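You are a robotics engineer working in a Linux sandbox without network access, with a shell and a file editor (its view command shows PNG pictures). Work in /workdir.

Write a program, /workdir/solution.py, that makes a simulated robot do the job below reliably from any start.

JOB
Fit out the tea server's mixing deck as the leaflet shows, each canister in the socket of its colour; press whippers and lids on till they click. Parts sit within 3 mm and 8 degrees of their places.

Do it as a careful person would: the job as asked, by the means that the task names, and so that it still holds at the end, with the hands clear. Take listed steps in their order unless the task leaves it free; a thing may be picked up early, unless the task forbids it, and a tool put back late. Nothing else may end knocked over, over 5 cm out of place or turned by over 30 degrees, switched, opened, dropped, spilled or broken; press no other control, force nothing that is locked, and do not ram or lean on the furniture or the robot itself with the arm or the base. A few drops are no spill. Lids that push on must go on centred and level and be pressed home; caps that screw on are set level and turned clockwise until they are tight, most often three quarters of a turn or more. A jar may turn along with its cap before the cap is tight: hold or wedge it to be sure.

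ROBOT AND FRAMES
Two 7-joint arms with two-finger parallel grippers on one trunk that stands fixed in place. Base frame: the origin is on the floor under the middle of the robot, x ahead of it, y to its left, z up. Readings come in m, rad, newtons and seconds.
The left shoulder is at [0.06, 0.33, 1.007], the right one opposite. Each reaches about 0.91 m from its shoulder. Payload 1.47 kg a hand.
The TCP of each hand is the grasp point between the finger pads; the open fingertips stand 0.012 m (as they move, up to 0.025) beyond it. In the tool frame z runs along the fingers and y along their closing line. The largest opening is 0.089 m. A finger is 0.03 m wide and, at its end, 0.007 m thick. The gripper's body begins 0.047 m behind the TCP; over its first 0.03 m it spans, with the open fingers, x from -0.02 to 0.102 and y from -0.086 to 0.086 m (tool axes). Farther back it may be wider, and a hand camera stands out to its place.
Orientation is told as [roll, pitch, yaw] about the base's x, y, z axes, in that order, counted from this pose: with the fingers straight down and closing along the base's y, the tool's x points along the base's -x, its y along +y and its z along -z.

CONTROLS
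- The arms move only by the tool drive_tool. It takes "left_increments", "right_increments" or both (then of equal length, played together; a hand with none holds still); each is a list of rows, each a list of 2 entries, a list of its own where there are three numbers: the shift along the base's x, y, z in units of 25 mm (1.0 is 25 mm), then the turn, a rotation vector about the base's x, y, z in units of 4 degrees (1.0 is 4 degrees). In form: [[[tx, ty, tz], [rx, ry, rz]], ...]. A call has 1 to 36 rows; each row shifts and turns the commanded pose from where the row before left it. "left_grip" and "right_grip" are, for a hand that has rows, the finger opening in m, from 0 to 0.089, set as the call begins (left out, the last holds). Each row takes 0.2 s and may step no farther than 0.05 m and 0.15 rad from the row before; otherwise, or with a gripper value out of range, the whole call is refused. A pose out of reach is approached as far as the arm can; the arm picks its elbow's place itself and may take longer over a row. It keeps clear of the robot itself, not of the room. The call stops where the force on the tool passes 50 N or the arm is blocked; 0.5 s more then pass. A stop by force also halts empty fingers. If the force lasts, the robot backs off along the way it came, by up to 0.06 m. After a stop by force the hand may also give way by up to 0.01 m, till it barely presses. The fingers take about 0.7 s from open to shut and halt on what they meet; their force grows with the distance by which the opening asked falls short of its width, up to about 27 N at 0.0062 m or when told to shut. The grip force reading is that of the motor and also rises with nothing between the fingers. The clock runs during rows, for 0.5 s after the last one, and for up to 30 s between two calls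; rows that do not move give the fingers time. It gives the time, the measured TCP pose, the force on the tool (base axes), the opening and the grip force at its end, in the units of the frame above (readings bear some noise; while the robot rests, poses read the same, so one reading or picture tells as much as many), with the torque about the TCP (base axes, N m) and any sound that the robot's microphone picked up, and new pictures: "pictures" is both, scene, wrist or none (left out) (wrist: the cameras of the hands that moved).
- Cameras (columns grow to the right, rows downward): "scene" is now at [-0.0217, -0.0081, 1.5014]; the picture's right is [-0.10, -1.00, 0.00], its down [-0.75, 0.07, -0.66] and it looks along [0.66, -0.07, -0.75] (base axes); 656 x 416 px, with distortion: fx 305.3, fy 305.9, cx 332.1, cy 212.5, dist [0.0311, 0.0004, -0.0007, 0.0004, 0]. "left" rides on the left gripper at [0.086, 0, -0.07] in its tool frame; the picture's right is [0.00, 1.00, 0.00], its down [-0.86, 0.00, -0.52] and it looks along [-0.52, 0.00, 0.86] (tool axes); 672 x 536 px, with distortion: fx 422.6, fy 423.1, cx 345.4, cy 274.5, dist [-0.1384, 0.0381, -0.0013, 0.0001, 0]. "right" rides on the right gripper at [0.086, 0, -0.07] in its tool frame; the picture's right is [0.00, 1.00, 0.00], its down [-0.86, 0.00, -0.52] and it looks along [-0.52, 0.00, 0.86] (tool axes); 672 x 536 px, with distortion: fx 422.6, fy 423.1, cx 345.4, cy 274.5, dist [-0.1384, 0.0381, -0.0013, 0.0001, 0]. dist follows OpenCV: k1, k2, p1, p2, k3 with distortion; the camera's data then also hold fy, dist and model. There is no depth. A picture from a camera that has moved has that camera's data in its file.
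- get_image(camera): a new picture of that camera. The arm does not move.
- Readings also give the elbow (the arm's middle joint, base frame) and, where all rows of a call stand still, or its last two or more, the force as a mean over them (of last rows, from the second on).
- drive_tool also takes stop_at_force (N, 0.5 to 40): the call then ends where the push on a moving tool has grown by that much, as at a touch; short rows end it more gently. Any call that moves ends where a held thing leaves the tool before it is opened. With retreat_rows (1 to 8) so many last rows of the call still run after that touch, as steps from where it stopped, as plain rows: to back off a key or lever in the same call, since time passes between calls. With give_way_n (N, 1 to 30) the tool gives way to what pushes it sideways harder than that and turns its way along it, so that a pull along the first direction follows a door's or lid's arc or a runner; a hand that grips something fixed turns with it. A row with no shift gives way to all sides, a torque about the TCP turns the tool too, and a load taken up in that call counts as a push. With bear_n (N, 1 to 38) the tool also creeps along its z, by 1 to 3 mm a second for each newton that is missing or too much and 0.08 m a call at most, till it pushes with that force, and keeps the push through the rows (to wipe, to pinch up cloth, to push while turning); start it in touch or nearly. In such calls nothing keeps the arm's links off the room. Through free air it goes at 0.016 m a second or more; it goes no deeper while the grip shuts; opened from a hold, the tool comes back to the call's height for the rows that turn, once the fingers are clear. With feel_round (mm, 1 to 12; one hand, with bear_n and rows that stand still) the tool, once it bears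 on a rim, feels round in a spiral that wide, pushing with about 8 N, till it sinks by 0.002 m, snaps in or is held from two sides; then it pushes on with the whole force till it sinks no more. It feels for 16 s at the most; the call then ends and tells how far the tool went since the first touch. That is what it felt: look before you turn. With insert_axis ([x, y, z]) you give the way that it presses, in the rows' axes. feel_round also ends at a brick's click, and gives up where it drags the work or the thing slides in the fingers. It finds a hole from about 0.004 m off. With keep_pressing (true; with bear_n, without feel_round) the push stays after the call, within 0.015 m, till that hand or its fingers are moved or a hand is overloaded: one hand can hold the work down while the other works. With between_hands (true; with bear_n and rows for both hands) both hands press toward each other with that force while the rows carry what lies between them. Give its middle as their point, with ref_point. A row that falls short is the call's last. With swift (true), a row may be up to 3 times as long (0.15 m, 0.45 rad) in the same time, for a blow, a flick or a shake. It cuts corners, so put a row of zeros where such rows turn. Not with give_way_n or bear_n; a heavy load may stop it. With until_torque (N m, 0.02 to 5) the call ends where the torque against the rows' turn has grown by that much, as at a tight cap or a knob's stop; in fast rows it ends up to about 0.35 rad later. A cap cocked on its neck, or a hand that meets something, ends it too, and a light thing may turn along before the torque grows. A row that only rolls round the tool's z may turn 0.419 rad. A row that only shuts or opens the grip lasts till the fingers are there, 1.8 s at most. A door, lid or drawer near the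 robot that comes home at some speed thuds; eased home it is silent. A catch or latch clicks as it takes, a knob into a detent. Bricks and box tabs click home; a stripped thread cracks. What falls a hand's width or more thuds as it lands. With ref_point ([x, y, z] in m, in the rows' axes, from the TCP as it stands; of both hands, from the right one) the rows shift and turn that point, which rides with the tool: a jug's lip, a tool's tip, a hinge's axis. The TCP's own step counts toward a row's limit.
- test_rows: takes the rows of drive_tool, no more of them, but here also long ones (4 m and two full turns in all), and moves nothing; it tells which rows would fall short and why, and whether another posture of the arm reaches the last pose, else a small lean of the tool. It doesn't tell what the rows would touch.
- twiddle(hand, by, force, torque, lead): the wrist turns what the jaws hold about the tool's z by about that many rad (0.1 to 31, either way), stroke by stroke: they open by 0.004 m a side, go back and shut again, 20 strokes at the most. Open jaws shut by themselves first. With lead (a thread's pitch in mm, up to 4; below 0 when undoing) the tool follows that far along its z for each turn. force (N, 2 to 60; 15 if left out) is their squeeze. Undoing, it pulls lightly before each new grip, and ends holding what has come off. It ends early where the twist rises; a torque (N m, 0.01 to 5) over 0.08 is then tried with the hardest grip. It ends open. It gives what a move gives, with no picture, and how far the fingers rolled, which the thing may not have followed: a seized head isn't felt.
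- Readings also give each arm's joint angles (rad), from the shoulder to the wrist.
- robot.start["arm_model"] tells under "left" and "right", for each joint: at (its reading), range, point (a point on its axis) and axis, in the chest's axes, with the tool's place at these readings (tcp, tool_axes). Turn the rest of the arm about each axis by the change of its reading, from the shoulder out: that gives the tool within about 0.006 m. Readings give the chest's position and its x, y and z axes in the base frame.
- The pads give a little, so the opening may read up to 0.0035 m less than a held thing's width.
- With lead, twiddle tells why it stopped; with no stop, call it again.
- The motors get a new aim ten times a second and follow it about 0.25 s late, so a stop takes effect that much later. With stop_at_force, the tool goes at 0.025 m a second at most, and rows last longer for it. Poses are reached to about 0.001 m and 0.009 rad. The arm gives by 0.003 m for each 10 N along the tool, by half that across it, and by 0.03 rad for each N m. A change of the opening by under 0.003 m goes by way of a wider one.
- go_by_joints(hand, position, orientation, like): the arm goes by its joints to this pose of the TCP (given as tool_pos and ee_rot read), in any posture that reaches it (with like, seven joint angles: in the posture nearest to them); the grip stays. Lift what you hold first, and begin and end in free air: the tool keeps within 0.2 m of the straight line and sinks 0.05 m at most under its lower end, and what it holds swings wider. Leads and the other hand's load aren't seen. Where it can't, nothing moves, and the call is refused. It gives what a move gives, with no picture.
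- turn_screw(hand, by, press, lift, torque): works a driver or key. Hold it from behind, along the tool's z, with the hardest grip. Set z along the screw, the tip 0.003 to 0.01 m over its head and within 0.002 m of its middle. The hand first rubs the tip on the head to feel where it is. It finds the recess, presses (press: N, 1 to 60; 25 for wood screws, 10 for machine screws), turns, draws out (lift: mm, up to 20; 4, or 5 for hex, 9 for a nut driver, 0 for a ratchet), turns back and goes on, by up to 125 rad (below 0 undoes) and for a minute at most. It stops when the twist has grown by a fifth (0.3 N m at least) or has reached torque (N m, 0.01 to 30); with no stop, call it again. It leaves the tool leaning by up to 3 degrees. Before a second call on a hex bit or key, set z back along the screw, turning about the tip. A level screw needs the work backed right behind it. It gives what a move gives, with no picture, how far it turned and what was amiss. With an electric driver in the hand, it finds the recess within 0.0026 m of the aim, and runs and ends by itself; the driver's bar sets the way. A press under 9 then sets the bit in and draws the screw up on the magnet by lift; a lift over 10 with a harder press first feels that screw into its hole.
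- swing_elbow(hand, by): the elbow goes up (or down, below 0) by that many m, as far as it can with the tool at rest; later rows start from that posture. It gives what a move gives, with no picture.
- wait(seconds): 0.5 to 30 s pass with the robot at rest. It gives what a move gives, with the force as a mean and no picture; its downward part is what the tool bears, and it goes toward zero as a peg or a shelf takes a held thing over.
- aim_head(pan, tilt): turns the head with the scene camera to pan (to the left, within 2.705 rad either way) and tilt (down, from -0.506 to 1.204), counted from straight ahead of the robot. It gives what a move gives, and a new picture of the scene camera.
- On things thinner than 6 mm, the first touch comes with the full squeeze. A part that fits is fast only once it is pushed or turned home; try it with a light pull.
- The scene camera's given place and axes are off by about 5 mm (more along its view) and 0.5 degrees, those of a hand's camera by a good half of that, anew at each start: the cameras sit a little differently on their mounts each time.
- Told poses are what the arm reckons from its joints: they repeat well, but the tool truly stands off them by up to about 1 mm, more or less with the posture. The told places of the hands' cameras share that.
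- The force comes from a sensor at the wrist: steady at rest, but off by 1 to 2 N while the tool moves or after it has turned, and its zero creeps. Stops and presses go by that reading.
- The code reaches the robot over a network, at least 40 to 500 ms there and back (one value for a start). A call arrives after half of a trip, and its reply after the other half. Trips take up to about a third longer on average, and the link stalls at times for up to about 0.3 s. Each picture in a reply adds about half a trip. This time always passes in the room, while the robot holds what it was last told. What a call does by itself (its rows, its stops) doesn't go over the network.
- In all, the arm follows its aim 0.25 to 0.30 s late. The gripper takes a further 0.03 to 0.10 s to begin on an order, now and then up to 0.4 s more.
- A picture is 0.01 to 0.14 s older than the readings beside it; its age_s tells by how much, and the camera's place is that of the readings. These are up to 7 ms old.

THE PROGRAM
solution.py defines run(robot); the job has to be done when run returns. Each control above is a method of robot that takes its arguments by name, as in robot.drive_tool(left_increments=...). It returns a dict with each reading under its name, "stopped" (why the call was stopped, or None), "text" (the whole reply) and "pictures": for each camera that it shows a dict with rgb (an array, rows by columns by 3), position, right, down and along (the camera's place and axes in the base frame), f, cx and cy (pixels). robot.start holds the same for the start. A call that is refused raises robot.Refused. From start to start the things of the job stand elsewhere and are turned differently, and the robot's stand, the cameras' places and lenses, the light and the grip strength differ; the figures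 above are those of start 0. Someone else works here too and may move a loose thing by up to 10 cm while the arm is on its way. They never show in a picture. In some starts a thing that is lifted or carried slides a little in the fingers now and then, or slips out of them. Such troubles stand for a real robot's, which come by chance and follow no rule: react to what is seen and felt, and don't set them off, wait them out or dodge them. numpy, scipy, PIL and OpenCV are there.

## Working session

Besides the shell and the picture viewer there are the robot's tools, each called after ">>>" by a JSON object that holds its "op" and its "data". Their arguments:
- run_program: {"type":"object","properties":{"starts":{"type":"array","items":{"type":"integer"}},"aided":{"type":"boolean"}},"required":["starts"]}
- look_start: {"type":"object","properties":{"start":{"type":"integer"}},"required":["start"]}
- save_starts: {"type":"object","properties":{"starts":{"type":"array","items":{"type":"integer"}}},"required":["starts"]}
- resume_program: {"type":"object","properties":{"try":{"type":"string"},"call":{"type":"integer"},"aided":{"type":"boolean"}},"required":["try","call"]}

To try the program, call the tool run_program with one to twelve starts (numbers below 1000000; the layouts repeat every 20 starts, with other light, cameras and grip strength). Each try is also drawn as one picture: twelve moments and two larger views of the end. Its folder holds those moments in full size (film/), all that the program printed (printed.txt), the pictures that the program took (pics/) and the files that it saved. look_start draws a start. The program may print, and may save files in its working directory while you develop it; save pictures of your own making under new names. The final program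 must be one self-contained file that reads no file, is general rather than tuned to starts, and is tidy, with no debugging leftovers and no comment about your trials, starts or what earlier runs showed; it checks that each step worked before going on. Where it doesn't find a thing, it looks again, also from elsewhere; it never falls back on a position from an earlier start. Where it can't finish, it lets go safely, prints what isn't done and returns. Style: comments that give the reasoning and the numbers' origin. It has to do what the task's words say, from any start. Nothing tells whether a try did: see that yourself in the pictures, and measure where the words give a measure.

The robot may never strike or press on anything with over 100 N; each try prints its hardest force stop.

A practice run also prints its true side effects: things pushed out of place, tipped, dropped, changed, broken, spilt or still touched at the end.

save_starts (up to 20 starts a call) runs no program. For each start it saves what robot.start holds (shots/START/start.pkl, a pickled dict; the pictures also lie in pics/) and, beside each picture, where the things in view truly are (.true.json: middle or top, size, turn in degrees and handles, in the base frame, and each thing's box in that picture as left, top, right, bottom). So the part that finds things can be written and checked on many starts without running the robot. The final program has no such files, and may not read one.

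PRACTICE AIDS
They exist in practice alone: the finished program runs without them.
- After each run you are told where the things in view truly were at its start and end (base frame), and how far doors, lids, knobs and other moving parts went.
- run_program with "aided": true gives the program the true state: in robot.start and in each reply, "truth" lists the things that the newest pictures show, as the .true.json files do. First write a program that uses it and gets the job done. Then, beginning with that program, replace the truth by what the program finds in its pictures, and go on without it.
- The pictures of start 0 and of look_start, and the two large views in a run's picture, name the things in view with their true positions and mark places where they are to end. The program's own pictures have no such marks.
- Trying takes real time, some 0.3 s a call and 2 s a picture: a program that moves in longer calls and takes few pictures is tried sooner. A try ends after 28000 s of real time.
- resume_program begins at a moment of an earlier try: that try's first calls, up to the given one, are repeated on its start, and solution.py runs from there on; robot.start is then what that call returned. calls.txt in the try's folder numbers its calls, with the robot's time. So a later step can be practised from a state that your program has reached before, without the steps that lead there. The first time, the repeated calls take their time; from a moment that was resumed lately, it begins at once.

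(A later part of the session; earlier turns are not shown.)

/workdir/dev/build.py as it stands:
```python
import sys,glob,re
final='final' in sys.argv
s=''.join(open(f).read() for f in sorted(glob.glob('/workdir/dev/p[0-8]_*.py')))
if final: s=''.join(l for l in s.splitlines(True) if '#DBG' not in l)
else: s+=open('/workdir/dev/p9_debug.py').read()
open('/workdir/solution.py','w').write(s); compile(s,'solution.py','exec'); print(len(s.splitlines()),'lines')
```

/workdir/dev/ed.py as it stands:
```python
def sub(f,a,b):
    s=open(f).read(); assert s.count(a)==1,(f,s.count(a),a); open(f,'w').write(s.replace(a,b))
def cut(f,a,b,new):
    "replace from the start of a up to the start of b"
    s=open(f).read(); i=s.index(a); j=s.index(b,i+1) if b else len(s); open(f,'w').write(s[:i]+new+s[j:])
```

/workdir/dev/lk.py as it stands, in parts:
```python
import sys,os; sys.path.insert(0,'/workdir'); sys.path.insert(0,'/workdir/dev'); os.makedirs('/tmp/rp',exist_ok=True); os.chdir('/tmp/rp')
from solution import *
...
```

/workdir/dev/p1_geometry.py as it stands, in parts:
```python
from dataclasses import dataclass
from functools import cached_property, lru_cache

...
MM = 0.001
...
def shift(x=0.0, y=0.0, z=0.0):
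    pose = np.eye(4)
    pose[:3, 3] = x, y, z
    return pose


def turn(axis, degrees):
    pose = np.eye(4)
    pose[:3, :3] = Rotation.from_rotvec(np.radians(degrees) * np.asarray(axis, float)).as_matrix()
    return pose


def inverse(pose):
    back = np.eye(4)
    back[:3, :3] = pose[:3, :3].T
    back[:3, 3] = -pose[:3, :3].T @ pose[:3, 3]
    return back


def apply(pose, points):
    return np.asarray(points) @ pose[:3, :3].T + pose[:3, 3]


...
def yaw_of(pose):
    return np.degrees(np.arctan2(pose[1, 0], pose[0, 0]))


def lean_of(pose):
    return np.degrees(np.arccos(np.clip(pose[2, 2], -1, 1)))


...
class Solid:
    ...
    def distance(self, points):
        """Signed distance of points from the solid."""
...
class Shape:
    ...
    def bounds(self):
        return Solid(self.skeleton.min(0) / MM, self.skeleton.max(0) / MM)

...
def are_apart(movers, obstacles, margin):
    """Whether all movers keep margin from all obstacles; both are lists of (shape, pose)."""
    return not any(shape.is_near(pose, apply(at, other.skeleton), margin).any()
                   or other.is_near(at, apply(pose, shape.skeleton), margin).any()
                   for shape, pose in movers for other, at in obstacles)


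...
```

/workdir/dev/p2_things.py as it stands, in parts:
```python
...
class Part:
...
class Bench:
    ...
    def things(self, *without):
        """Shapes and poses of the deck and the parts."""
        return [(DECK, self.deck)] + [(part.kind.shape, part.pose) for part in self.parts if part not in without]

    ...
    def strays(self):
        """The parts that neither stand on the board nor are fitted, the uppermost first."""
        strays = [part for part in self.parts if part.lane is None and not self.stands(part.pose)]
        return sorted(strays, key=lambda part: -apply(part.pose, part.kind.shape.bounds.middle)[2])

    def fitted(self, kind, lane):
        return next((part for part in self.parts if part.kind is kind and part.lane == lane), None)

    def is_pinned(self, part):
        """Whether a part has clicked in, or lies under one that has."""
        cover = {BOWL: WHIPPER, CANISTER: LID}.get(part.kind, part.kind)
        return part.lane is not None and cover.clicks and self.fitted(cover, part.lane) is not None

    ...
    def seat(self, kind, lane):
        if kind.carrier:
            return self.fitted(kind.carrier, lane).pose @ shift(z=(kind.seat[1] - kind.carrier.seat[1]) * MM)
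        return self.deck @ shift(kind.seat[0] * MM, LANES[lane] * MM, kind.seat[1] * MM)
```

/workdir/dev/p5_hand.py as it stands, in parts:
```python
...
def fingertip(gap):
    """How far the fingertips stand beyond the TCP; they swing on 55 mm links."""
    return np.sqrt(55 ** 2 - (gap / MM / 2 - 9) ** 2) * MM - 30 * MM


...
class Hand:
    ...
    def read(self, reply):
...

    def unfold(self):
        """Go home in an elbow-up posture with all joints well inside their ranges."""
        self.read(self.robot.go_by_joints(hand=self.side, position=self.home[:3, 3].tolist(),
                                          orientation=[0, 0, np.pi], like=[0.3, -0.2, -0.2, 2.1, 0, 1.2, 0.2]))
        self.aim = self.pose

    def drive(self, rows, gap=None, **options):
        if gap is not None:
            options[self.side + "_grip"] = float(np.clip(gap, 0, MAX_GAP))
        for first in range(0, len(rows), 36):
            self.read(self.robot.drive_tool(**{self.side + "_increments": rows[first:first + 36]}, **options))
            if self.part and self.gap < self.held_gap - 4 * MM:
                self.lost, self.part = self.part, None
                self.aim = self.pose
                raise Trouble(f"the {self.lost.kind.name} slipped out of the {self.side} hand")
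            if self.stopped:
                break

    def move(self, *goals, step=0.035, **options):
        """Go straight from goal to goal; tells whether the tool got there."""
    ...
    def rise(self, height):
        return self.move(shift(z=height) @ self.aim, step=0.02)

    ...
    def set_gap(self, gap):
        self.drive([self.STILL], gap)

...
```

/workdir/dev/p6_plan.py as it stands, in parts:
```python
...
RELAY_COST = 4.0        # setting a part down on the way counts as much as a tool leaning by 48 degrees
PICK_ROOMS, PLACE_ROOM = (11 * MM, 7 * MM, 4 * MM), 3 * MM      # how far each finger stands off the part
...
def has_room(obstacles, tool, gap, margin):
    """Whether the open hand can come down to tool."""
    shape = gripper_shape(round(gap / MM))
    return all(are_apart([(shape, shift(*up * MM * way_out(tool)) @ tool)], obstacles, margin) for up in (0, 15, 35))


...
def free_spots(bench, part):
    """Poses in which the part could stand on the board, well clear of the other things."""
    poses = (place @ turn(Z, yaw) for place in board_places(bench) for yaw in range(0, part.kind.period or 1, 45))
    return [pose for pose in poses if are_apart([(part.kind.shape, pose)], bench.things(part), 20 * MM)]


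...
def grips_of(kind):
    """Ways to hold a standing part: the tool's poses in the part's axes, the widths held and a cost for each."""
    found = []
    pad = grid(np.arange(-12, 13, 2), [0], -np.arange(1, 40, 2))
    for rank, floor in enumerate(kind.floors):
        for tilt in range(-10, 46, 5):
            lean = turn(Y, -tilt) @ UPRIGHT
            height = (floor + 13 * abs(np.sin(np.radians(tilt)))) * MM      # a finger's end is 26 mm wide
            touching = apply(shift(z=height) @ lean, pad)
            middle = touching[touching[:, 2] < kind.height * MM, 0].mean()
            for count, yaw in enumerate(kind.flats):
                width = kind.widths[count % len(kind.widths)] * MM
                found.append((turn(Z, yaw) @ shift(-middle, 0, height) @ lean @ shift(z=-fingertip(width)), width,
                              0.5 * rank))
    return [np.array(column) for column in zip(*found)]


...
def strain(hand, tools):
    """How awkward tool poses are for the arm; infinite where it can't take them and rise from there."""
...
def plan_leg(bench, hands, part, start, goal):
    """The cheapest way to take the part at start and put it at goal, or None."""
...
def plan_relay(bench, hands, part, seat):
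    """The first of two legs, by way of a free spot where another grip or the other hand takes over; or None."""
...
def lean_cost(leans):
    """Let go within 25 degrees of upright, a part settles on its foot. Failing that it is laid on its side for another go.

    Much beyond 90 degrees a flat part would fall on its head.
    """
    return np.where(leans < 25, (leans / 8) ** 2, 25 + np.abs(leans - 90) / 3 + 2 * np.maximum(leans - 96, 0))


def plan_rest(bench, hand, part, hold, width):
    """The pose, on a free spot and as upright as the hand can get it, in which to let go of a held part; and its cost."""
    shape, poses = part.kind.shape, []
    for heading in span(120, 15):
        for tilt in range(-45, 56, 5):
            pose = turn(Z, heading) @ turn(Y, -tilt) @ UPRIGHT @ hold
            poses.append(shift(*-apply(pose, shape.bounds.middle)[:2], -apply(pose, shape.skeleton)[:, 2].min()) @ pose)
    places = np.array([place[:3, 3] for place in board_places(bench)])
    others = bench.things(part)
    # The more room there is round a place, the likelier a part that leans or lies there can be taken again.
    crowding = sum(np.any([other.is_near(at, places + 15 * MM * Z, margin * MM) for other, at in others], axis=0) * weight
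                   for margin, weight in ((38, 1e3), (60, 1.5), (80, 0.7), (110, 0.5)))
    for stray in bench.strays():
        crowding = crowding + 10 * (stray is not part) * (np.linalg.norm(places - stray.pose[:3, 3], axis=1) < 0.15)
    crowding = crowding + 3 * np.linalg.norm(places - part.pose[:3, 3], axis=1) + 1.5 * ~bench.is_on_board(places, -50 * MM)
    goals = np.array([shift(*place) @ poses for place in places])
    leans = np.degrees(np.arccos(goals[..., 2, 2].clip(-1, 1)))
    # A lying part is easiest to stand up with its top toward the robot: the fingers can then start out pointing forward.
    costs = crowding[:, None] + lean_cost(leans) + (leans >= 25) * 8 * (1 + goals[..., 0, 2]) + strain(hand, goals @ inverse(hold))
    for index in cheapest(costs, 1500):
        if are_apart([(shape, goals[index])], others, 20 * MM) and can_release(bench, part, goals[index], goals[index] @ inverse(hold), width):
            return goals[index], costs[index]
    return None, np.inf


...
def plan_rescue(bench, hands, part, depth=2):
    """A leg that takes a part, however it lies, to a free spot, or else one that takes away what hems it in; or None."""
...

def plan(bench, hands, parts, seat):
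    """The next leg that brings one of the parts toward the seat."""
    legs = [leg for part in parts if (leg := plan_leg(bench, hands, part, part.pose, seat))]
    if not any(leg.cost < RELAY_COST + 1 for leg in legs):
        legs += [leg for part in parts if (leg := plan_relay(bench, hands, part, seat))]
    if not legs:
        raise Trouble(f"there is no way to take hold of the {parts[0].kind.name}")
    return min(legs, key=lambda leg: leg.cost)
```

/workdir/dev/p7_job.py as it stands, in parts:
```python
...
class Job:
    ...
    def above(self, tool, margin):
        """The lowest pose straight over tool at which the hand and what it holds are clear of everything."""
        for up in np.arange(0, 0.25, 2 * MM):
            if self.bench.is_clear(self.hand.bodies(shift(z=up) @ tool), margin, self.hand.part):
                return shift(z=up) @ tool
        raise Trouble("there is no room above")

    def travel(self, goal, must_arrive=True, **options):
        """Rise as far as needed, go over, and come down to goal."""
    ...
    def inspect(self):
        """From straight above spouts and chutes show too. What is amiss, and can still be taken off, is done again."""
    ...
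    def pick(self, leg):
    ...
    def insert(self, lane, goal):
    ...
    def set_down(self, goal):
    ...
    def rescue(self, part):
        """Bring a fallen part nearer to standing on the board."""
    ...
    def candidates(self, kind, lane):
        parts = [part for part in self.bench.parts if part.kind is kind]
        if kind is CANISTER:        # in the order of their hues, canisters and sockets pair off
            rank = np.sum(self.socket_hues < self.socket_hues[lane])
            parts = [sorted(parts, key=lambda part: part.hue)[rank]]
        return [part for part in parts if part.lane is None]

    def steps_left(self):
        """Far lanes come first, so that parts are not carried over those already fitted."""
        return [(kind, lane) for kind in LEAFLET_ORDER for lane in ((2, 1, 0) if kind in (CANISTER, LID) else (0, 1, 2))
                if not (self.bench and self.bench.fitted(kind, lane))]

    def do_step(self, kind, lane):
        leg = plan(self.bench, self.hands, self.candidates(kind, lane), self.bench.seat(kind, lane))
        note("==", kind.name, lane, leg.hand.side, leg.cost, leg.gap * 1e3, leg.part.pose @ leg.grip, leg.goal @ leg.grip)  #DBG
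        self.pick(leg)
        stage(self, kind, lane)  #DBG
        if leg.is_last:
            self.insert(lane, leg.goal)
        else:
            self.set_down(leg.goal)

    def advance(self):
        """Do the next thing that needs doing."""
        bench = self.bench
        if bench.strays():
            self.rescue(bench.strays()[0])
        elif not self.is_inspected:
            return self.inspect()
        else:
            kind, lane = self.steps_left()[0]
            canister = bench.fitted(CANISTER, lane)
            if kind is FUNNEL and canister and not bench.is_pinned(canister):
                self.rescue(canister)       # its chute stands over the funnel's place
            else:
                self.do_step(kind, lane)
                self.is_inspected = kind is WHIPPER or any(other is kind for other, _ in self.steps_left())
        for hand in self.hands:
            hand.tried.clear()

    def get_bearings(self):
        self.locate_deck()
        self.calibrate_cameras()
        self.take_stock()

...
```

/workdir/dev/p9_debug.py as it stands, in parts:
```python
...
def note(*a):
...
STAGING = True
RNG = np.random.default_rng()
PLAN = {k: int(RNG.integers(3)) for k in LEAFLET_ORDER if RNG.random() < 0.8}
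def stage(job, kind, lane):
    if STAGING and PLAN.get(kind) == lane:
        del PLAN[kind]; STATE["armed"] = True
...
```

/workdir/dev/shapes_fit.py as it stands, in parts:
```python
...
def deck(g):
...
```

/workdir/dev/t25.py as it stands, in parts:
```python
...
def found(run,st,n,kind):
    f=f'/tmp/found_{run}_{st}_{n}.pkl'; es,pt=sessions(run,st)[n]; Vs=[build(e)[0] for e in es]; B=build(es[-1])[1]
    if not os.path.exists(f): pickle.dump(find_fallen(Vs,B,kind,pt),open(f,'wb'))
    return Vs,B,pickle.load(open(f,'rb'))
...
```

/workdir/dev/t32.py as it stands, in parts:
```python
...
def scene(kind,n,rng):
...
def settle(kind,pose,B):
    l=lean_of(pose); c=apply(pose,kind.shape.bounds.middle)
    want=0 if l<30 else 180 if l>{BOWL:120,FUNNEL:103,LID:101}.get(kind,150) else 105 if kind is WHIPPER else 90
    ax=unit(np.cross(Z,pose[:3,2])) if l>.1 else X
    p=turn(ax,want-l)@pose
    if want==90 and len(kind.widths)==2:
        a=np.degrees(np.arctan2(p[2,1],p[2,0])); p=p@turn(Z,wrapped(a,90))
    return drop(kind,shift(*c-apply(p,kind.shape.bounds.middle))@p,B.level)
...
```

```bash
cd /workdir/dev && cat > /tmp/e1.py <<'E'
import sys; sys.path.insert(0,'/workdir/dev')
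from ed import *
cut('p5_hand.py','    def unfold(self):','    def drive(self','''    def unfold(self):
        """Go home in an elbow-up posture with all joints well inside their ranges."""
        for lower in (0, 0.02, 0.04, 0.06):     # where the robot finds no way, it may find one to a place nearby
            with suppress(self.robot.Refused):
                self.read(self.robot.go_by_joints(hand=self.side, position=(self.home[:3, 3] - lower * Z).tolist(),
                                                  orientation=[0, 0, np.pi], like=[0.3, -0.2, -0.2, 2.1, 0, 1.2, 0.2]))
                self.aim = self.pose
                return

''')
sub('p1_geometry.py','from dataclasses import dataclass\n','from contextlib import suppress\nfrom dataclasses import dataclass\n')
sub('p6_plan.py','''                found.append((turn(Z, yaw) @ shift(-middle, 0, height) @ lean @ shift(z=-fingertip(width)), width,
                              0.5 * rank))
''','''                grip = turn(Z, yaw) @ shift(-middle, 0, height) @ lean @ shift(z=-fingertip(width))
                if has_room([(kind.shape, np.eye(4))], grip, width + 2 * PICK_ROOMS[-1], 2.5 * MM):
                    found.append((grip, width, 0.5 * rank))
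''')
sub('p6_plan.py','''    costs = crowding[:, None] + lean_cost(leans) + (leans >= 25) * 8 * (1 + goals[..., 0, 2]) + strain(hand, goals @ inverse(hold))
''','''    # A standing one is best left with its spout or chute toward the robot, as it is to be fitted.
    facing = np.where(leans < 25, (part.kind.period == 360) * 2 * (1 - goals[..., 0, 0]), 8 * (1 + goals[..., 0, 2]))
    costs = crowding[:, None] + lean_cost(leans) + facing + strain(hand, goals @ inverse(hold))
''')
cut('p6_plan.py','def plan(bench',None,'''def plan(bench, hands, parts, seat):
    """The next leg that brings one of the parts toward the seat, or None."""
    legs = [leg for part in parts if (leg := plan_leg(bench, hands, part, part.pose, seat))]
    if not any(leg.cost < RELAY_COST + 1 for leg in legs):
        legs += [leg for part in parts if (leg := plan_relay(bench, hands, part, seat))]
    return min(legs, key=lambda leg: leg.cost, default=None)
''')
cut('p7_job.py','    def do_step(self','    def get_bearings','''    def do_step(self, kind, lane):
        """Bring a part to its place, or one leg nearer to it."""
        bench, parts = self.bench, self.candidates(kind, lane)
        canister = bench.fitted(CANISTER, lane)
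        if kind is FUNNEL and canister and not bench.is_pinned(canister):
            return self.rescue(canister)        # its chute stands over the funnel's place
        leg = plan(bench, self.hands, parts, bench.seat(kind, lane))
        if leg is None:
            return self.rescue(parts[0])        # it stands hemmed in
        note("==", kind.name, lane, leg.hand.side, leg.cost, leg.gap * 1e3, leg.part.pose @ leg.grip, leg.goal @ leg.grip)  #DBG
        self.pick(leg)
        stage(self, kind, lane)  #DBG
        if leg.is_last:
            self.insert(lane, leg.goal)
        else:
            self.set_down(leg.goal)
        # A whipper's click is proof enough; the other kinds get a look once all three are in.
        self.is_inspected = kind is WHIPPER or any(other is kind for other, _ in self.steps_left())

    def advance(self):
        """Do the next thing that needs doing."""
        if strays := self.bench.strays():
            self.rescue(strays[0])
        elif not self.is_inspected:
            return self.inspect()
        else:
            self.do_step(*self.steps_left()[0])
        for hand in self.hands:
            hand.tried.clear()

''')
E
python3 /tmp/e1.py && python3 build.py && sed -n 1,60p t32.py && cat lk.py
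```

```text
1857 lines
"""chains of rescues from made-up resting poses"""
from t24 import *
solution.note=lambda *a:None
def scene(kind,n,rng):
    B=Bench(shift(.69,rng.uniform(-.06,-.005),.75)); home={BOWL:(-112,-172,-82),FUNNEL:(-28,-172,-82),WHIPPER:(43,-172,-82),CANISTER:(-75.5,168,82),LID:(35,168,82)}
    for k in LEAFLET_ORDER:
        for i in range(3):
            j,me=LEAFLET_ORDER.index(k),LEAFLET_ORDER.index(kind)
            if j<me or (j==me and i<n):
                lane=2-i if k in(CANISTER,LID) else i; B.parts.append(Part(k,B.seat(k,lane),lane=lane))
            elif not(j==me and i==n):
                x,y,d=home[k]; B.parts.append(Part(k,B.deck@shift(x*MM,(y+d*i)*MM)))
    x,y,d=home[kind]; return B,B.deck@shift(x*MM,(y+d*n)*MM)
def drop(kind,pose,level):
    return shift(z=level-apply(pose,kind.shape.skeleton)[:,2].min())@pose
def settle(kind,pose,B):
    l=lean_of(pose); c=apply(pose,kind.shape.bounds.middle)
    want=0 if l<30 else 180 if l>{BOWL:120,FUNNEL:103,LID:101}.get(kind,150) else 105 if kind is WHIPPER else 90
    ax=unit(np.cross(Z,pose[:3,2])) if l>.1 else X
    p=turn(ax,want-l)@pose
    if want==90 and len(kind.widths)==2:
        a=np.degrees(np.arctan2(p[2,1],p[2,0])); p=p@turn(Z,wrapped(a,90))
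    return drop(kind,shift(*c-apply(p,kind.shape.bounds.middle))@p,B.level)
seed=int(sys.argv[1]); rng=np.random.default_rng(seed)
for trial in range(int(sys.argv[2])):
    kind=[BOWL,FUNNEL,LID,LID,FUNNEL,CANISTER,WHIPPER][trial%7]; B,h=scene(kind,int(rng.integers(3)),rng)
    lean={BOWL:[90,180],WHIPPER:[105],FUNNEL:[90,180,180],CANISTER:[90],LID:[90,180,180]}[kind]; lean=rng.choice(lean)
    for _ in range(500):
        spin=rng.choice([90,180,270] if lean==90 else [0,90]) if kind is not CANISTER else rng.choice([0,90,270])
        p=turn(Z,rng.uniform(0,360))@turn(Y,lean)@turn(Z,spin); c=h[:3,3]+[rng.uniform(-.04,.09),rng.uniform(-.02,.14)*-np.sign(h[1,3]),0]
        p=drop(kind,shift(*c-apply(p,kind.shape.bounds.middle))@p,B.level)
        if are_apart([(kind.shape,p)],B.things(),1*MM): break
    else: continue
    part=Part(kind,p); B.parts.append(part); H=[Hand(R,'left'),Hand(R,'right')]; out=[]
    for step in range(7):
        leg=plan_rescue(B,H,part)
        if not leg: out.append('NO LEG'); break
        out.append(f'{leg.part.kind.name[:3] if leg.part is not part else ""}{lean_of(leg.goal):.0f}({leg.cost:.0f})'); leg.part.pose=settle(leg.part.kind,leg.goal,B); leg.part.lane=None
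        if not B.strays(): break
    else: out.append('LOOP')
    print(seed,trial,kind.name,lean,spin,(apply(inverse(B.deck),c)[:2]*1e3).round(),'u',p[:2,2].round(1),*out,flush=True)
import sys,os; sys.path.insert(0,'/workdir'); sys.path.insert(0,'/workdir/dev'); os.makedirs('/tmp/rp',exist_ok=True); os.chdir('/tmp/rp')
from solution import *
import solution, glob
from util import tile
from PIL import Image
solution.LOG=sys.stdout
K={k.name:k for k in LEAFLET_ORDER}
def rundir(run,start=None): return glob.glob(f'/workdir/runs/{run:03d}_*' if start is None else f'/workdir/runs/{run:03d}_start{start}')[0]
def at(run,start,call): return [e for e in looks(run,start) if e['call']==call][0]
def looks(run,start=None):
    d=rundir(run,start); f=open(d+'/looks.pkl','rb'); out=[]
    while True:
        try: e=pickle.load(f); out+=e if isinstance(e,list) else [e]
        except EOFError: break
    for e in out:
        if 'file' not in e['pic']: e['pic']['file']=sorted(glob.glob(f"{d}/pics/*_{e['side']}.png"))[e['n']]
    return out
def build(e):
    pic={**e['pic'],'rgb':np.array(Image.open(e['pic']['file']).convert('RGB'))}
    V=View(pic,e['cam'],[(gripper_shape(round(e['gap']/MM),with_body=False),e['tool']@shift(z=MM))] if e['tool'] is not None else [])
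    B=Bench(e['deck']); B.parts=[Part(K[p[0]],p[1],lane=p[2]) for p in e['parts']]
    return V,B,B.parts[e['index']] if e.get('index') is not None else None
def draw(V,items,others=(),scale=2,crop=None,gamma=.7):
    im=cv2.resize((255*(V.rgb/255)**gamma).astype(np.uint8),None,fx=scale,fy=scale,interpolation=cv2.INTER_CUBIC)
    for k,(sh,T) in enumerate(items):
        E=V.edges_of(sh,T,[it for j,it in enumerate(items) if j!=k]+list(others))
        if not len(E): continue
        sc=V.scale_at(apply(T,E.points)); _,st=V.nearest_edge(*V.across(T,E),np.maximum(0.4*MM*sc,1.0)+E.slack*sc)
        for p,s in zip(V.project(apply(T,E.points)),st): cv2.circle(im,tuple(np.round((p+.5)*scale-.5).astype(int)),1,(0,255,0) if s>3.5 else (255,255,0) if s>2 else (255,0,0),-1)
    if crop:
        c=V.project(apply(items[0][1],items[0][0].bounds.middle))*scale; x=int(np.clip(c[0]-crop,0,im.shape[1]-2*crop)); y=int(np.clip(c[1]-crop,0,im.shape[0]-2*crop)); im=im[y:y+2*crop,x:x+2*crop]
    return np.ascontiguousarray(im)
def label(im,t): cv2.putText(im,str(t),(4,18),0,.6,(255,255,0),2); return im
```

```bash
cd /workdir/dev && head -12 t24.py && cat > t33.py <<'E'
"""chains of legs from made-up standing poses"""
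import sys; seed,N=int(sys.argv[1]),int(sys.argv[2]); sys.argv=[sys.argv[0],'0','0']
from t32 import *
import time
rng=np.random.default_rng(seed)
for k in LEAFLET_ORDER: print(k.name,len(grips_of(k)[0]),end='; ')
print()
for trial in range(N):
    kind=[CANISTER,BOWL,CANISTER,LID,CANISTER,WHIPPER,FUNNEL][trial%7]; n=int(rng.integers(3)); B,h=scene(kind,n,rng)
    for _ in range(500):
        p=B.deck@shift(rng.uniform(-.15,.15),rng.uniform(-.34,.34))@turn(Z,rng.choice([180,rng.uniform(0,360)]))
        if are_apart([(kind.shape,p)],B.things(),2*MM) and abs(p[2,3]-B.level)<1e-6 and not DECK.bounds.distance(apply(inverse(B.deck),p[:3,3][None]+[0,0,.005]))[0]<0: break
    part=Part(kind,p); B.parts.append(part); H=[Hand(R,'left'),Hand(R,'right')]; out=[]; t=time.time()
    lane=2-n if kind in(CANISTER,LID) else n
    for step in range(7):
        leg=plan(B,H,[part],B.seat(kind,lane))
        if not leg:
            leg=plan_rescue(B,H,part)
            if not leg: out.append('NO LEG'); break
            out.append(f'rescue {leg.part.kind.name[:3] if leg.part is not part else ""}{lean_of(leg.goal):.0f}({leg.cost:.0f})'); leg.part.pose=settle(leg.part.kind,leg.goal,B); leg.part.lane=None
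            continue
        out.append(f'{leg.hand.side[0]}({leg.cost:.1f})'); part.pose=leg.goal
        if leg.is_last: break
    else: out.append('LOOP')
    print(seed,trial,kind.name,lane,(apply(inverse(B.deck),p[:3,3])[:2]*1e3).round(),f'y{yaw_of(p):.0f}',*out,f'{time.time()-t:.0f}s',flush=True)
E
(timeout 500 python3 t33.py 1 35 > /tmp/o1 2>&1 &  timeout 500 python3 t33.py 2 35 > /tmp/o2 2>&1; wait); cat /tmp/o1 /tmp/o2
```

```text
"""finder on all examine sessions of a run"""
from lk import *
import time,re
def sessions(run,st):
    L=looks(run,st); out=[]
    for l in open(rundir(run,st)+'/log.txt'):
        m=re.match(r'\s*(\d+) +\d+ examine \[(.*)\] (\d)',l)
        if m: out.append(([e for e in L if e['call']<=int(m[1])][-int(m[3]):],np.array(m[2].split(),float)*MM))
    return out
def truths(es,kind): return {tuple(t['centre']):t for e in es for t in e['truth'] or [] if kind.name in t['name'].split()[-1]}.values()
class R: start=pickle.load(open('/workdir/shots/0/start.pkl','rb'))
if __name__=='__main__':
bowl 522; whipper 576; funnel 384; canister 72; lid 96; 
0 0 canister 0 [-138. -329.] y-67 r(3.5) 0s
0 1 bowl 1 [  95. -338.] y-51 r(1.7) 0s
0 2 canister 2 [ -23. -321.] y180 r(11.3) r(3.8) 1s
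0 3 lid 2 [144. 126.] y-126 rescue can0(3) rescue 5(10) l(7.5) r(1.4) 11s
0 4 canister 0 [-109.  151.] y180 l(11.2) l(3.7) 1s
0 5 whipper 0 [117. 295.] y129 l(2.4) 0s
0 6 funnel 1 [100. 195.] y86 l(0.8) 0s
0 7 canister 0 [ -49. -238.] y162 r(11.9) l(4.2) 1s
0 8 bowl 2 [-134.  -65.] y71 r(1.4) 0s
0 9 canister 2 [ -40. -268.] y-134 r(12.0) r(3.8) 1s
0 10 lid 0 [136.  -0.] y153 NO LEG 3s
0 11 canister 0 [135. -27.] y-87 rescue 5(8) r(4.4) 1s
0 12 whipper 1 [ 63. 294.] y180 l(1.0) 0s
0 13 funnel 2 [ 140. -330.] y180 r(1.3) 0s
0 14 canister 0 [-105.  321.] y180 l(11.4) l(3.9) 1s
0 15 bowl 2 [-130. -106.] y155 r(5.6) 1s
0 16 canister 0 [ -72. -176.] y-40 l(1.9) 0s
0 17 lid 2 [-137.  219.] y150 r(1.5) 0s
0 18 canister 0 [ -40. -287.] y-125 r(13.1) l(4.2) 1s
0 19 whipper 0 [ 133. -254.] y180 r(3.1) 0s
0 20 funnel 0 [ -57. -157.] y-49 r(2.3) 0s
0 21 canister 1 [-95. 258.] y180 l(12.0) r(4.1) 1s
0 22 bowl 2 [128. 169.] y-50 l(4.7) 0s
0 23 canister 2 [123.  42.] y180 r(14.7) r(3.6) 1s
0 24 lid 0 [   7. -280.] y180 r(2.2) 0s
0 25 canister 2 [ -54. -212.] y-118 r(6.1) 1s
0 26 whipper 0 [  73. -219.] y180 r(1.0) 0s
0 27 funnel 2 [-124.  -71.] y180 r(0.3) 0s
0 28 canister 2 [-128. -292.] y-47 r(1.7) 0s
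0 29 bowl 1 [-122.   54.] y71 l(1.3) 0s
0 30 canister 0 [ 147. -216.] y180 r(17.0) l(3.9) 7s
0 31 lid 0 [-130.  228.] y137 l(1.5) 0s
0 32 canister 1 [ 113. -281.] y180 r(12.5) r(3.9) 1s
0 33 whipper 2 [145. 234.] y180 l(6.4) 10s
0 34 funnel 2 [109. 137.] y180 l(1.2) 0s
bowl 522; whipper 576; funnel 384; canister 72; lid 96; 
0 0 canister 0 [-138. -329.] y-67 r(3.5) 0s
0 1 bowl 1 [  95. -338.] y-51 r(1.7) 0s
0 2 canister 2 [ -23. -321.] y180 r(11.3) r(3.8) 1s
0 3 lid 2 [144. 126.] y-126 rescue can0(3) rescue 5(10) l(7.5) r(1.4) 11s
0 4 canister 0 [-109.  151.] y180 l(11.2) l(3.7) 1s
0 5 whipper 0 [117. 295.] y129 l(2.4) 0s
0 6 funnel 1 [100. 195.] y86 l(0.8) 0s
0 7 canister 0 [ -49. -238.] y162 r(11.9) l(4.2) 1s
0 8 bowl 2 [-134.  -65.] y71 r(1.4) 0s
0 9 canister 2 [ -40. -268.] y-134 r(12.0) r(3.8) 1s
0 10 lid 0 [136.  -0.] y153 NO LEG 3s
0 11 canister 0 [135. -27.] y-87 rescue 5(8) r(4.4) 1s
0 12 whipper 1 [ 63. 294.] y180 l(1.0) 0s
0 13 funnel 2 [ 140. -330.] y180 r(1.3) 0s
0 14 canister 0 [-105.  321.] y180 l(11.4) l(3.9) 1s
0 15 bowl 2 [-130. -106.] y155 r(5.6) 1s
0 16 canister 0 [ -72. -176.] y-40 l(1.9) 0s
0 17 lid 2 [-137.  219.] y150 r(1.5) 0s
0 18 canister 0 [ -40. -287.] y-125 r(13.1) l(4.2) 1s
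0 19 whipper 0 [ 133. -254.] y180 r(3.1) 0s
0 20 funnel 0 [ -57. -157.] y-49 r(2.3) 0s
0 21 canister 1 [-95. 258.] y180 l(12.0) r(4.1) 1s
0 22 bowl 2 [128. 169.] y-50 l(4.7) 0s
0 23 canister 2 [123.  42.] y180 r(14.7) r(3.6) 1s
0 24 lid 0 [   7. -280.] y180 r(2.2) 0s
0 25 canister 2 [ -54. -212.] y-118 r(6.1) 1s
0 26 whipper 0 [  73. -219.] y180 r(1.0) 0s
0 27 funnel 2 [-124.  -71.] y180 r(0.3) 0s
0 28 canister 2 [-128. -292.] y-47 r(1.7) 0s
0 29 bowl 1 [-122.   54.] y71 l(1.3) 0s
0 30 canister 0 [ 147. -216.] y180 r(17.0) l(3.9) 7s
0 31 lid 0 [-130.  228.] y137 l(1.5) 0s
0 32 canister 1 [ 113. -281.] y180 r(12.5) r(3.9) 1s
0 33 whipper 2 [145. 234.] y180 l(6.4) 11s
0 34 funnel 2 [109. 137.] y180 l(1.2) 0s
```

```bash
cd /workdir/dev && cat > /tmp/e2.py <<'E'
import sys; sys.path.insert(0,'/workdir/dev')
from ed import *
sub('p9_debug.py','''PLAN = {k: int(RNG.integers(3)) for k in LEAFLET_ORDER if RNG.random() < 0.8}
def stage(job, kind, lane):
''','''PLAN = {k: int(RNG.integers(3)) for k in (WHIPPER, CANISTER) if RNG.random() < 0.5}
FLIPS = {k: int(RNG.integers(3)) for k in (BOWL, FUNNEL, LID) if RNG.random() < 0.7}
def stage(job, kind, lane):
    if STAGING and FLIPS.get(kind) == lane:
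        del FLIPS[kind]; hand = job.hand; s = 1 if hand.side == "left" else -1
        spots = [p for p in free_spots(job.bench, hand.part) if s * p[1, 3] > 0.03 and p[0, 3] < 0.66 and abs(p[1, 3]) < 0.25 and are_apart([(kind.shape, p)], job.bench.things(hand.part), 35 * MM)]
        if spots:
            spot = spots[RNG.integers(len(spots))]
            tool = shift(*spot[:2, 3], job.bench.level + 0.03) @ turn(Z, -90 * s) @ turn(Y, -112) @ UPRIGHT
            job.travel(job.above(shift(z=0.06) @ job.above(tool, 15 * MM), 15 * MM), must_arrive=False)
            hand.move(job.above(tool, 15 * MM), stop_at_force=5)
            note("STAGED flip", kind.name, hand.pose, hand.part.pose)
            hand.set_gap(hand.gap + 0.012); hand.rise(0.05)
            hand.set_gap(hand.held_gap - 0.008)
''')
E
python3 /tmp/e2.py && python3 build.py
```

```text
1869 lines
```

>>> {"op": "run_program", "data": {"starts": [40,41,42,43], "aided": true}}

```text
start 40: the program ran to its end; ended at 769 s after 331 calls; force stops 0; side effects: none; picture: runs/018_start40/film.png
truly, at the start (base frame, m): mixing deck middle [0.695, -0.03, 0.77], turned -90.0 degrees; mixing bowl middle [0.574, -0.202, 0.767], turned -90.0 degrees; blue funnel middle [0.667, -0.202, 0.76], turned -90.0 degrees; green canister middle [0.594, 0.22, 0.791], turned -90.0 degrees; mixing bowl middle [0.574, -0.284, 0.767], turned -90.0 degrees; blue funnel middle [0.667, -0.284, 0.76], turned -90.0 degrees; brown canister middle [0.594, 0.302, 0.791], turned -90.0 degrees; mixing bowl middle [0.574, -0.366, 0.767], turned -90.0 degrees; blue funnel middle [0.667, -0.366, 0.76], turned -90.0 degrees; red canister middle [0.594, 0.138, 0.791], turned -90.0 degrees; yellow whipper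 middle [0.738, -0.202, 0.769], turned -90.0 degrees; canister lid middle [0.73, 0.138, 0.758], turned -90.0 degrees; yellow whipper middle [0.738, -0.284, 0.769], turned -90.0 degrees; canister lid middle [0.73, 0.22, 0.758], turned -90.0 degrees; yellow whipper middle [0.738, -0.366, 0.769], turned -90.0 degrees; canister lid middle [0.73, 0.302, 0.758], turned -90.0 degrees
truly, at the end (base frame, m): mixing deck middle [0.695, -0.03, 0.77], turned -90.0 degrees; mixing bowl middle [0.65, 0.048, 0.787], turned -91.0 degrees; blue funnel middle [0.659, 0.047, 0.808], turned -5.0 degrees; green canister middle [0.712, 0.049, 0.811], turned -90.0 degrees; mixing bowl middle [0.649, -0.03, 0.787], turned -91.0 degrees; blue funnel middle [0.659, -0.03, 0.808], turned -91.0 degrees; brown canister middle [0.712, -0.03, 0.811], turned -90.0 degrees; mixing bowl middle [0.65, -0.108, 0.787], turned -91.0 degrees; blue funnel middle [0.659, -0.109, 0.808], turned -90.0 degrees; red canister middle [0.712, -0.107, 0.811], turned -90.0 degrees; yellow whipper middle [0.658, 0.048, 0.795], turned -90.0 degrees; canister lid middle [0.738, 0.049, 0.854], turned -90.0 degrees; yellow whipper middle [0.658, -0.03, 0.795], turned -90.0 degrees; canister lid middle [0.738, -0.107, 0.854], turned 90.0 degrees; yellow whipper middle [0.658, -0.108, 0.795], turned -90.0 degrees; canister lid middle [0.738, -0.03, 0.854], turned -90.0 degrees
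Trouble: the funnel slipped out of the right hand
Trouble: the lid slipped out of the left hand
Trouble: the lid does not go in
All parts are fitted.

start 41: the program ran to its end; ended at 1200 s after 403 calls; force stops 0; side effects: none; picture: runs/018_start41/film.png
truly, at the start (base frame, m): mixing deck middle [0.691, -0.016, 0.77], turned -91.0 degrees; mixing bowl middle [0.566, -0.186, 0.767], turned -91.0 degrees; blue funnel middle [0.659, -0.188, 0.76], turned -91.0 degrees; green canister middle [0.594, 0.236, 0.791], turned -91.0 degrees; mixing bowl middle [0.565, -0.268, 0.767], turned -91.0 degrees; blue funnel middle [0.658, -0.27, 0.76], turned -91.0 degrees; brown canister middle [0.596, 0.318, 0.791], turned -91.0 degrees; mixing bowl middle [0.564, -0.35, 0.767], turned -91.0 degrees; blue funnel middle [0.657, -0.352, 0.76], turned -91.0 degrees; red canister middle [0.593, 0.154, 0.791], turned -91.0 degrees; yellow whipper middle [0.73, -0.189, 0.769], turned -91.0 degrees; canister lid middle [0.728, 0.151, 0.758], turned -91.0 degrees; yellow whipper middle [0.729, -0.271, 0.769], turned -91.0 degrees; canister lid middle [0.73, 0.233, 0.758], turned -91.0 degrees; yellow whipper middle [0.728, -0.353, 0.769], turned -91.0 degrees; canister lid middle [0.731, 0.315, 0.758], turned -91.0 degrees
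truly, at the end (base frame, m): mixing deck middle [0.691, -0.016, 0.77], turned -91.0 degrees; mixing bowl middle [0.647, 0.063, 0.787], turned -90.0 degrees; blue funnel middle [0.655, 0.062, 0.808], turned -92.0 degrees; green canister middle [0.709, 0.062, 0.811], turned -91.0 degrees; mixing bowl middle [0.645, -0.015, 0.787], turned -90.0 degrees; blue funnel middle [0.654, -0.016, 0.808], turned -92.0 degrees; brown canister middle [0.708, -0.016, 0.811], turned -91.0 degrees; mixing bowl middle [0.643, -0.093, 0.787], turned -90.0 degrees; blue funnel middle [0.652, -0.094, 0.808], turned -75.0 degrees; red canister middle [0.706, -0.094, 0.811], turned -91.0 degrees; yellow whipper middle [0.655, 0.063, 0.795], turned -92.0 degrees; canister lid middle [0.732, -0.094, 0.854], turned -91.0 degrees; yellow whipper middle [0.654, -0.015, 0.795], turned -92.0 degrees; canister lid middle [0.733, -0.016, 0.854], turned -91.0 degrees; yellow whipper middle [0.652, -0.093, 0.795], turned -92.0 degrees; canister lid middle [0.735, 0.062, 0.854], turned -91.0 degrees
Trouble: the funnel slipped out of the right hand
Trouble: the canister slipped out of the left hand
Trouble: the lid slipped out of the left hand
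All parts are fitted.

start 42: the program ran to its end; ended at 297 s after 150 calls; force stops 0; side effects: none; picture: runs/018_start42/film.png
truly, at the start (base frame, m): mixing deck middle [0.689, -0.025, 0.77], turned -91.0 degrees; mixing bowl middle [0.565, -0.195, 0.767], turned -91.0 degrees; blue funnel middle [0.658, -0.197, 0.76], turned -91.0 degrees; green canister middle [0.593, 0.226, 0.791], turned -91.0 degrees; mixing bowl middle [0.564, -0.277, 0.767], turned -91.0 degrees; blue funnel middle [0.657, -0.279, 0.76], turned -91.0 degrees; brown canister middle [0.595, 0.308, 0.791], turned -91.0 degrees; mixing bowl middle [0.563, -0.359, 0.767], turned -91.0 degrees; blue funnel middle [0.656, -0.361, 0.76], turned -91.0 degrees; red canister middle [0.592, 0.144, 0.791], turned -91.0 degrees; yellow whipper middle [0.729, -0.198, 0.769], turned -91.0 degrees; canister lid middle [0.727, 0.142, 0.758], turned -91.0 degrees; yellow whipper middle [0.728, -0.28, 0.769], turned -91.0 degrees; canister lid middle [0.729, 0.224, 0.758], turned -91.0 degrees; yellow whipper middle [0.727, -0.362, 0.769], turned -91.0 degrees; canister lid middle [0.73, 0.306, 0.758], turned -91.0 degrees
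truly, at the end (base frame, m): mixing deck middle [0.689, -0.025, 0.77], turned -91.0 degrees; mixing bowl middle [0.645, 0.053, 0.787], turned -91.0 degrees; blue funnel middle [0.658, -0.197, 0.76], turned -91.0 degrees; green canister middle [0.593, 0.226, 0.791], turned -91.0 degrees; mixing bowl middle [0.644, -0.025, 0.787], turned -91.0 degrees; blue funnel middle [0.657, -0.279, 0.76], turned -91.0 degrees; brown canister middle [0.595, 0.308, 0.791], turned -91.0 degrees; mixing bowl middle [0.642, -0.102, 0.787], turned -91.0 degrees; blue funnel middle [0.656, -0.361, 0.76], turned -91.0 degrees; red canister middle [0.592, 0.144, 0.791], turned -91.0 degrees; yellow whipper middle [0.544, -0.245, 0.769], turned 21.0 degrees; canister lid middle [0.727, 0.142, 0.758], turned -91.0 degrees; yellow whipper middle [0.728, -0.28, 0.769], turned -91.0 degrees; canister lid middle [0.729, 0.224, 0.758], turned -91.0 degrees; yellow whipper middle [0.727, -0.362, 0.769], turned -91.0 degrees; canister lid middle [0.73, 0.306, 0.758], turned -91.0 degrees
Trouble: the whipper slipped out of the right hand
Trouble: the right hand did not get there (out of reach)
Trouble: the right hand did not get there (out of reach)
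Trouble: the right hand did not get there (out of reach)
Trouble: the right hand did not get there (out of reach)
Trouble: the right hand did not get there (out of reach)
Trouble: the right hand did not get there (out of reach)
Trouble: the right hand did not get there (out of reach)
Trouble: the right hand did not get there (out of reach)
Trouble: the right hand did not get there (out of reach)
Trouble: the right hand did not get there (out of reach)
Trouble: the right hand did not get there (out of reach)
Trouble: the right hand did not get there (out of reach)
Trouble: the right hand did not get there (out of reach)
Trouble: the right hand did not get there (out of reach)
Trouble: the right hand did not get there (out of reach)
Trouble: the right hand did not get there (out of reach)
Trouble: the right hand did not get there (out of reach)
Trouble: the right hand did not get there (out of reach)
Trouble: the right hand did not get there (out of reach)
Trouble: the right hand did not get there (out of reach)
Stopped: too much has gone wrong
Not done (counted from the left): whipper 1, whipper 2, whipper 3, funnel 1, funnel 2, funnel 3, canister 3, canister 2, canister 1, lid 3, lid 2, lid 1

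start 43: the program ran to its end; ended at 627 s after 152 calls; force stops 0; side effects: mix bowl2 on the floor; picture: runs/018_start43/film.png
truly, at the start (base frame, m): mixing deck middle [0.689, -0.006, 0.77], turned -92.0 degrees; mixing bowl middle [0.562, -0.174, 0.767], turned -92.0 degrees; blue funnel middle [0.655, -0.177, 0.76], turned -92.0 degrees; green canister middle [0.597, 0.247, 0.791], turned -92.0 degrees; mixing bowl middle [0.56, -0.256, 0.767], turned -92.0 degrees; blue funnel middle [0.653, -0.259, 0.76], turned -92.0 degrees; brown canister middle [0.6, 0.329, 0.791], turned -92.0 degrees; mixing bowl middle [0.557, -0.338, 0.767], turned -92.0 degrees; blue funnel middle [0.65, -0.341, 0.76], turned -92.0 degrees; red canister middle [0.594, 0.165, 0.791], turned -92.0 degrees; yellow whipper middle [0.726, -0.179, 0.769], turned -92.0 degrees; canister lid middle [0.73, 0.161, 0.758], turned -92.0 degrees; yellow whipper middle [0.724, -0.261, 0.769], turned -92.0 degrees; canister lid middle [0.732, 0.243, 0.758], turned -92.0 degrees; yellow whipper middle [0.721, -0.343, 0.769], turned -92.0 degrees; canister lid middle [0.735, 0.325, 0.758], turned -92.0 degrees
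truly, at the end (base frame, m): mixing deck middle [0.689, -0.006, 0.77], turned -92.0 degrees; mixing bowl middle [0.645, 0.074, 0.787], turned -92.0 degrees; blue funnel middle [0.655, -0.177, 0.76], turned -92.0 degrees; green canister middle [0.597, 0.247, 0.791], turned -92.0 degrees; mixing bowl middle [-0.346, -0.231, 0.017], turned 92.0 degrees; blue funnel middle [0.653, -0.259, 0.76], turned -92.0 degrees; brown canister middle [0.6, 0.329, 0.791], turned -92.0 degrees; mixing bowl middle [0.557, -0.338, 0.767], turned -92.0 degrees; blue funnel middle [0.65, -0.341, 0.76], turned -92.0 degrees; red canister middle [0.594, 0.165, 0.791], turned -92.0 degrees; yellow whipper middle [0.726, -0.179, 0.769], turned -92.0 degrees; canister lid middle [0.73, 0.161, 0.758], turned -92.0 degrees; yellow whipper middle [0.724, -0.261, 0.769], turned -92.0 degrees; canister lid middle [0.732, 0.243, 0.758], turned -92.0 degrees; yellow whipper middle [0.721, -0.343, 0.769], turned -92.0 degrees; canister lid middle [0.735, 0.325, 0.758], turned -92.0 degrees
Trouble: the bowl slipped out of the right hand
Stopped: not to be found: bowl
Not done (counted from the left): bowl 2, bowl 3, whipper 1, whipper 2, whipper 3, funnel 1, funnel 2, funnel 3, canister 3, canister 2, canister 1, lid 3, lid 2, lid 1
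```

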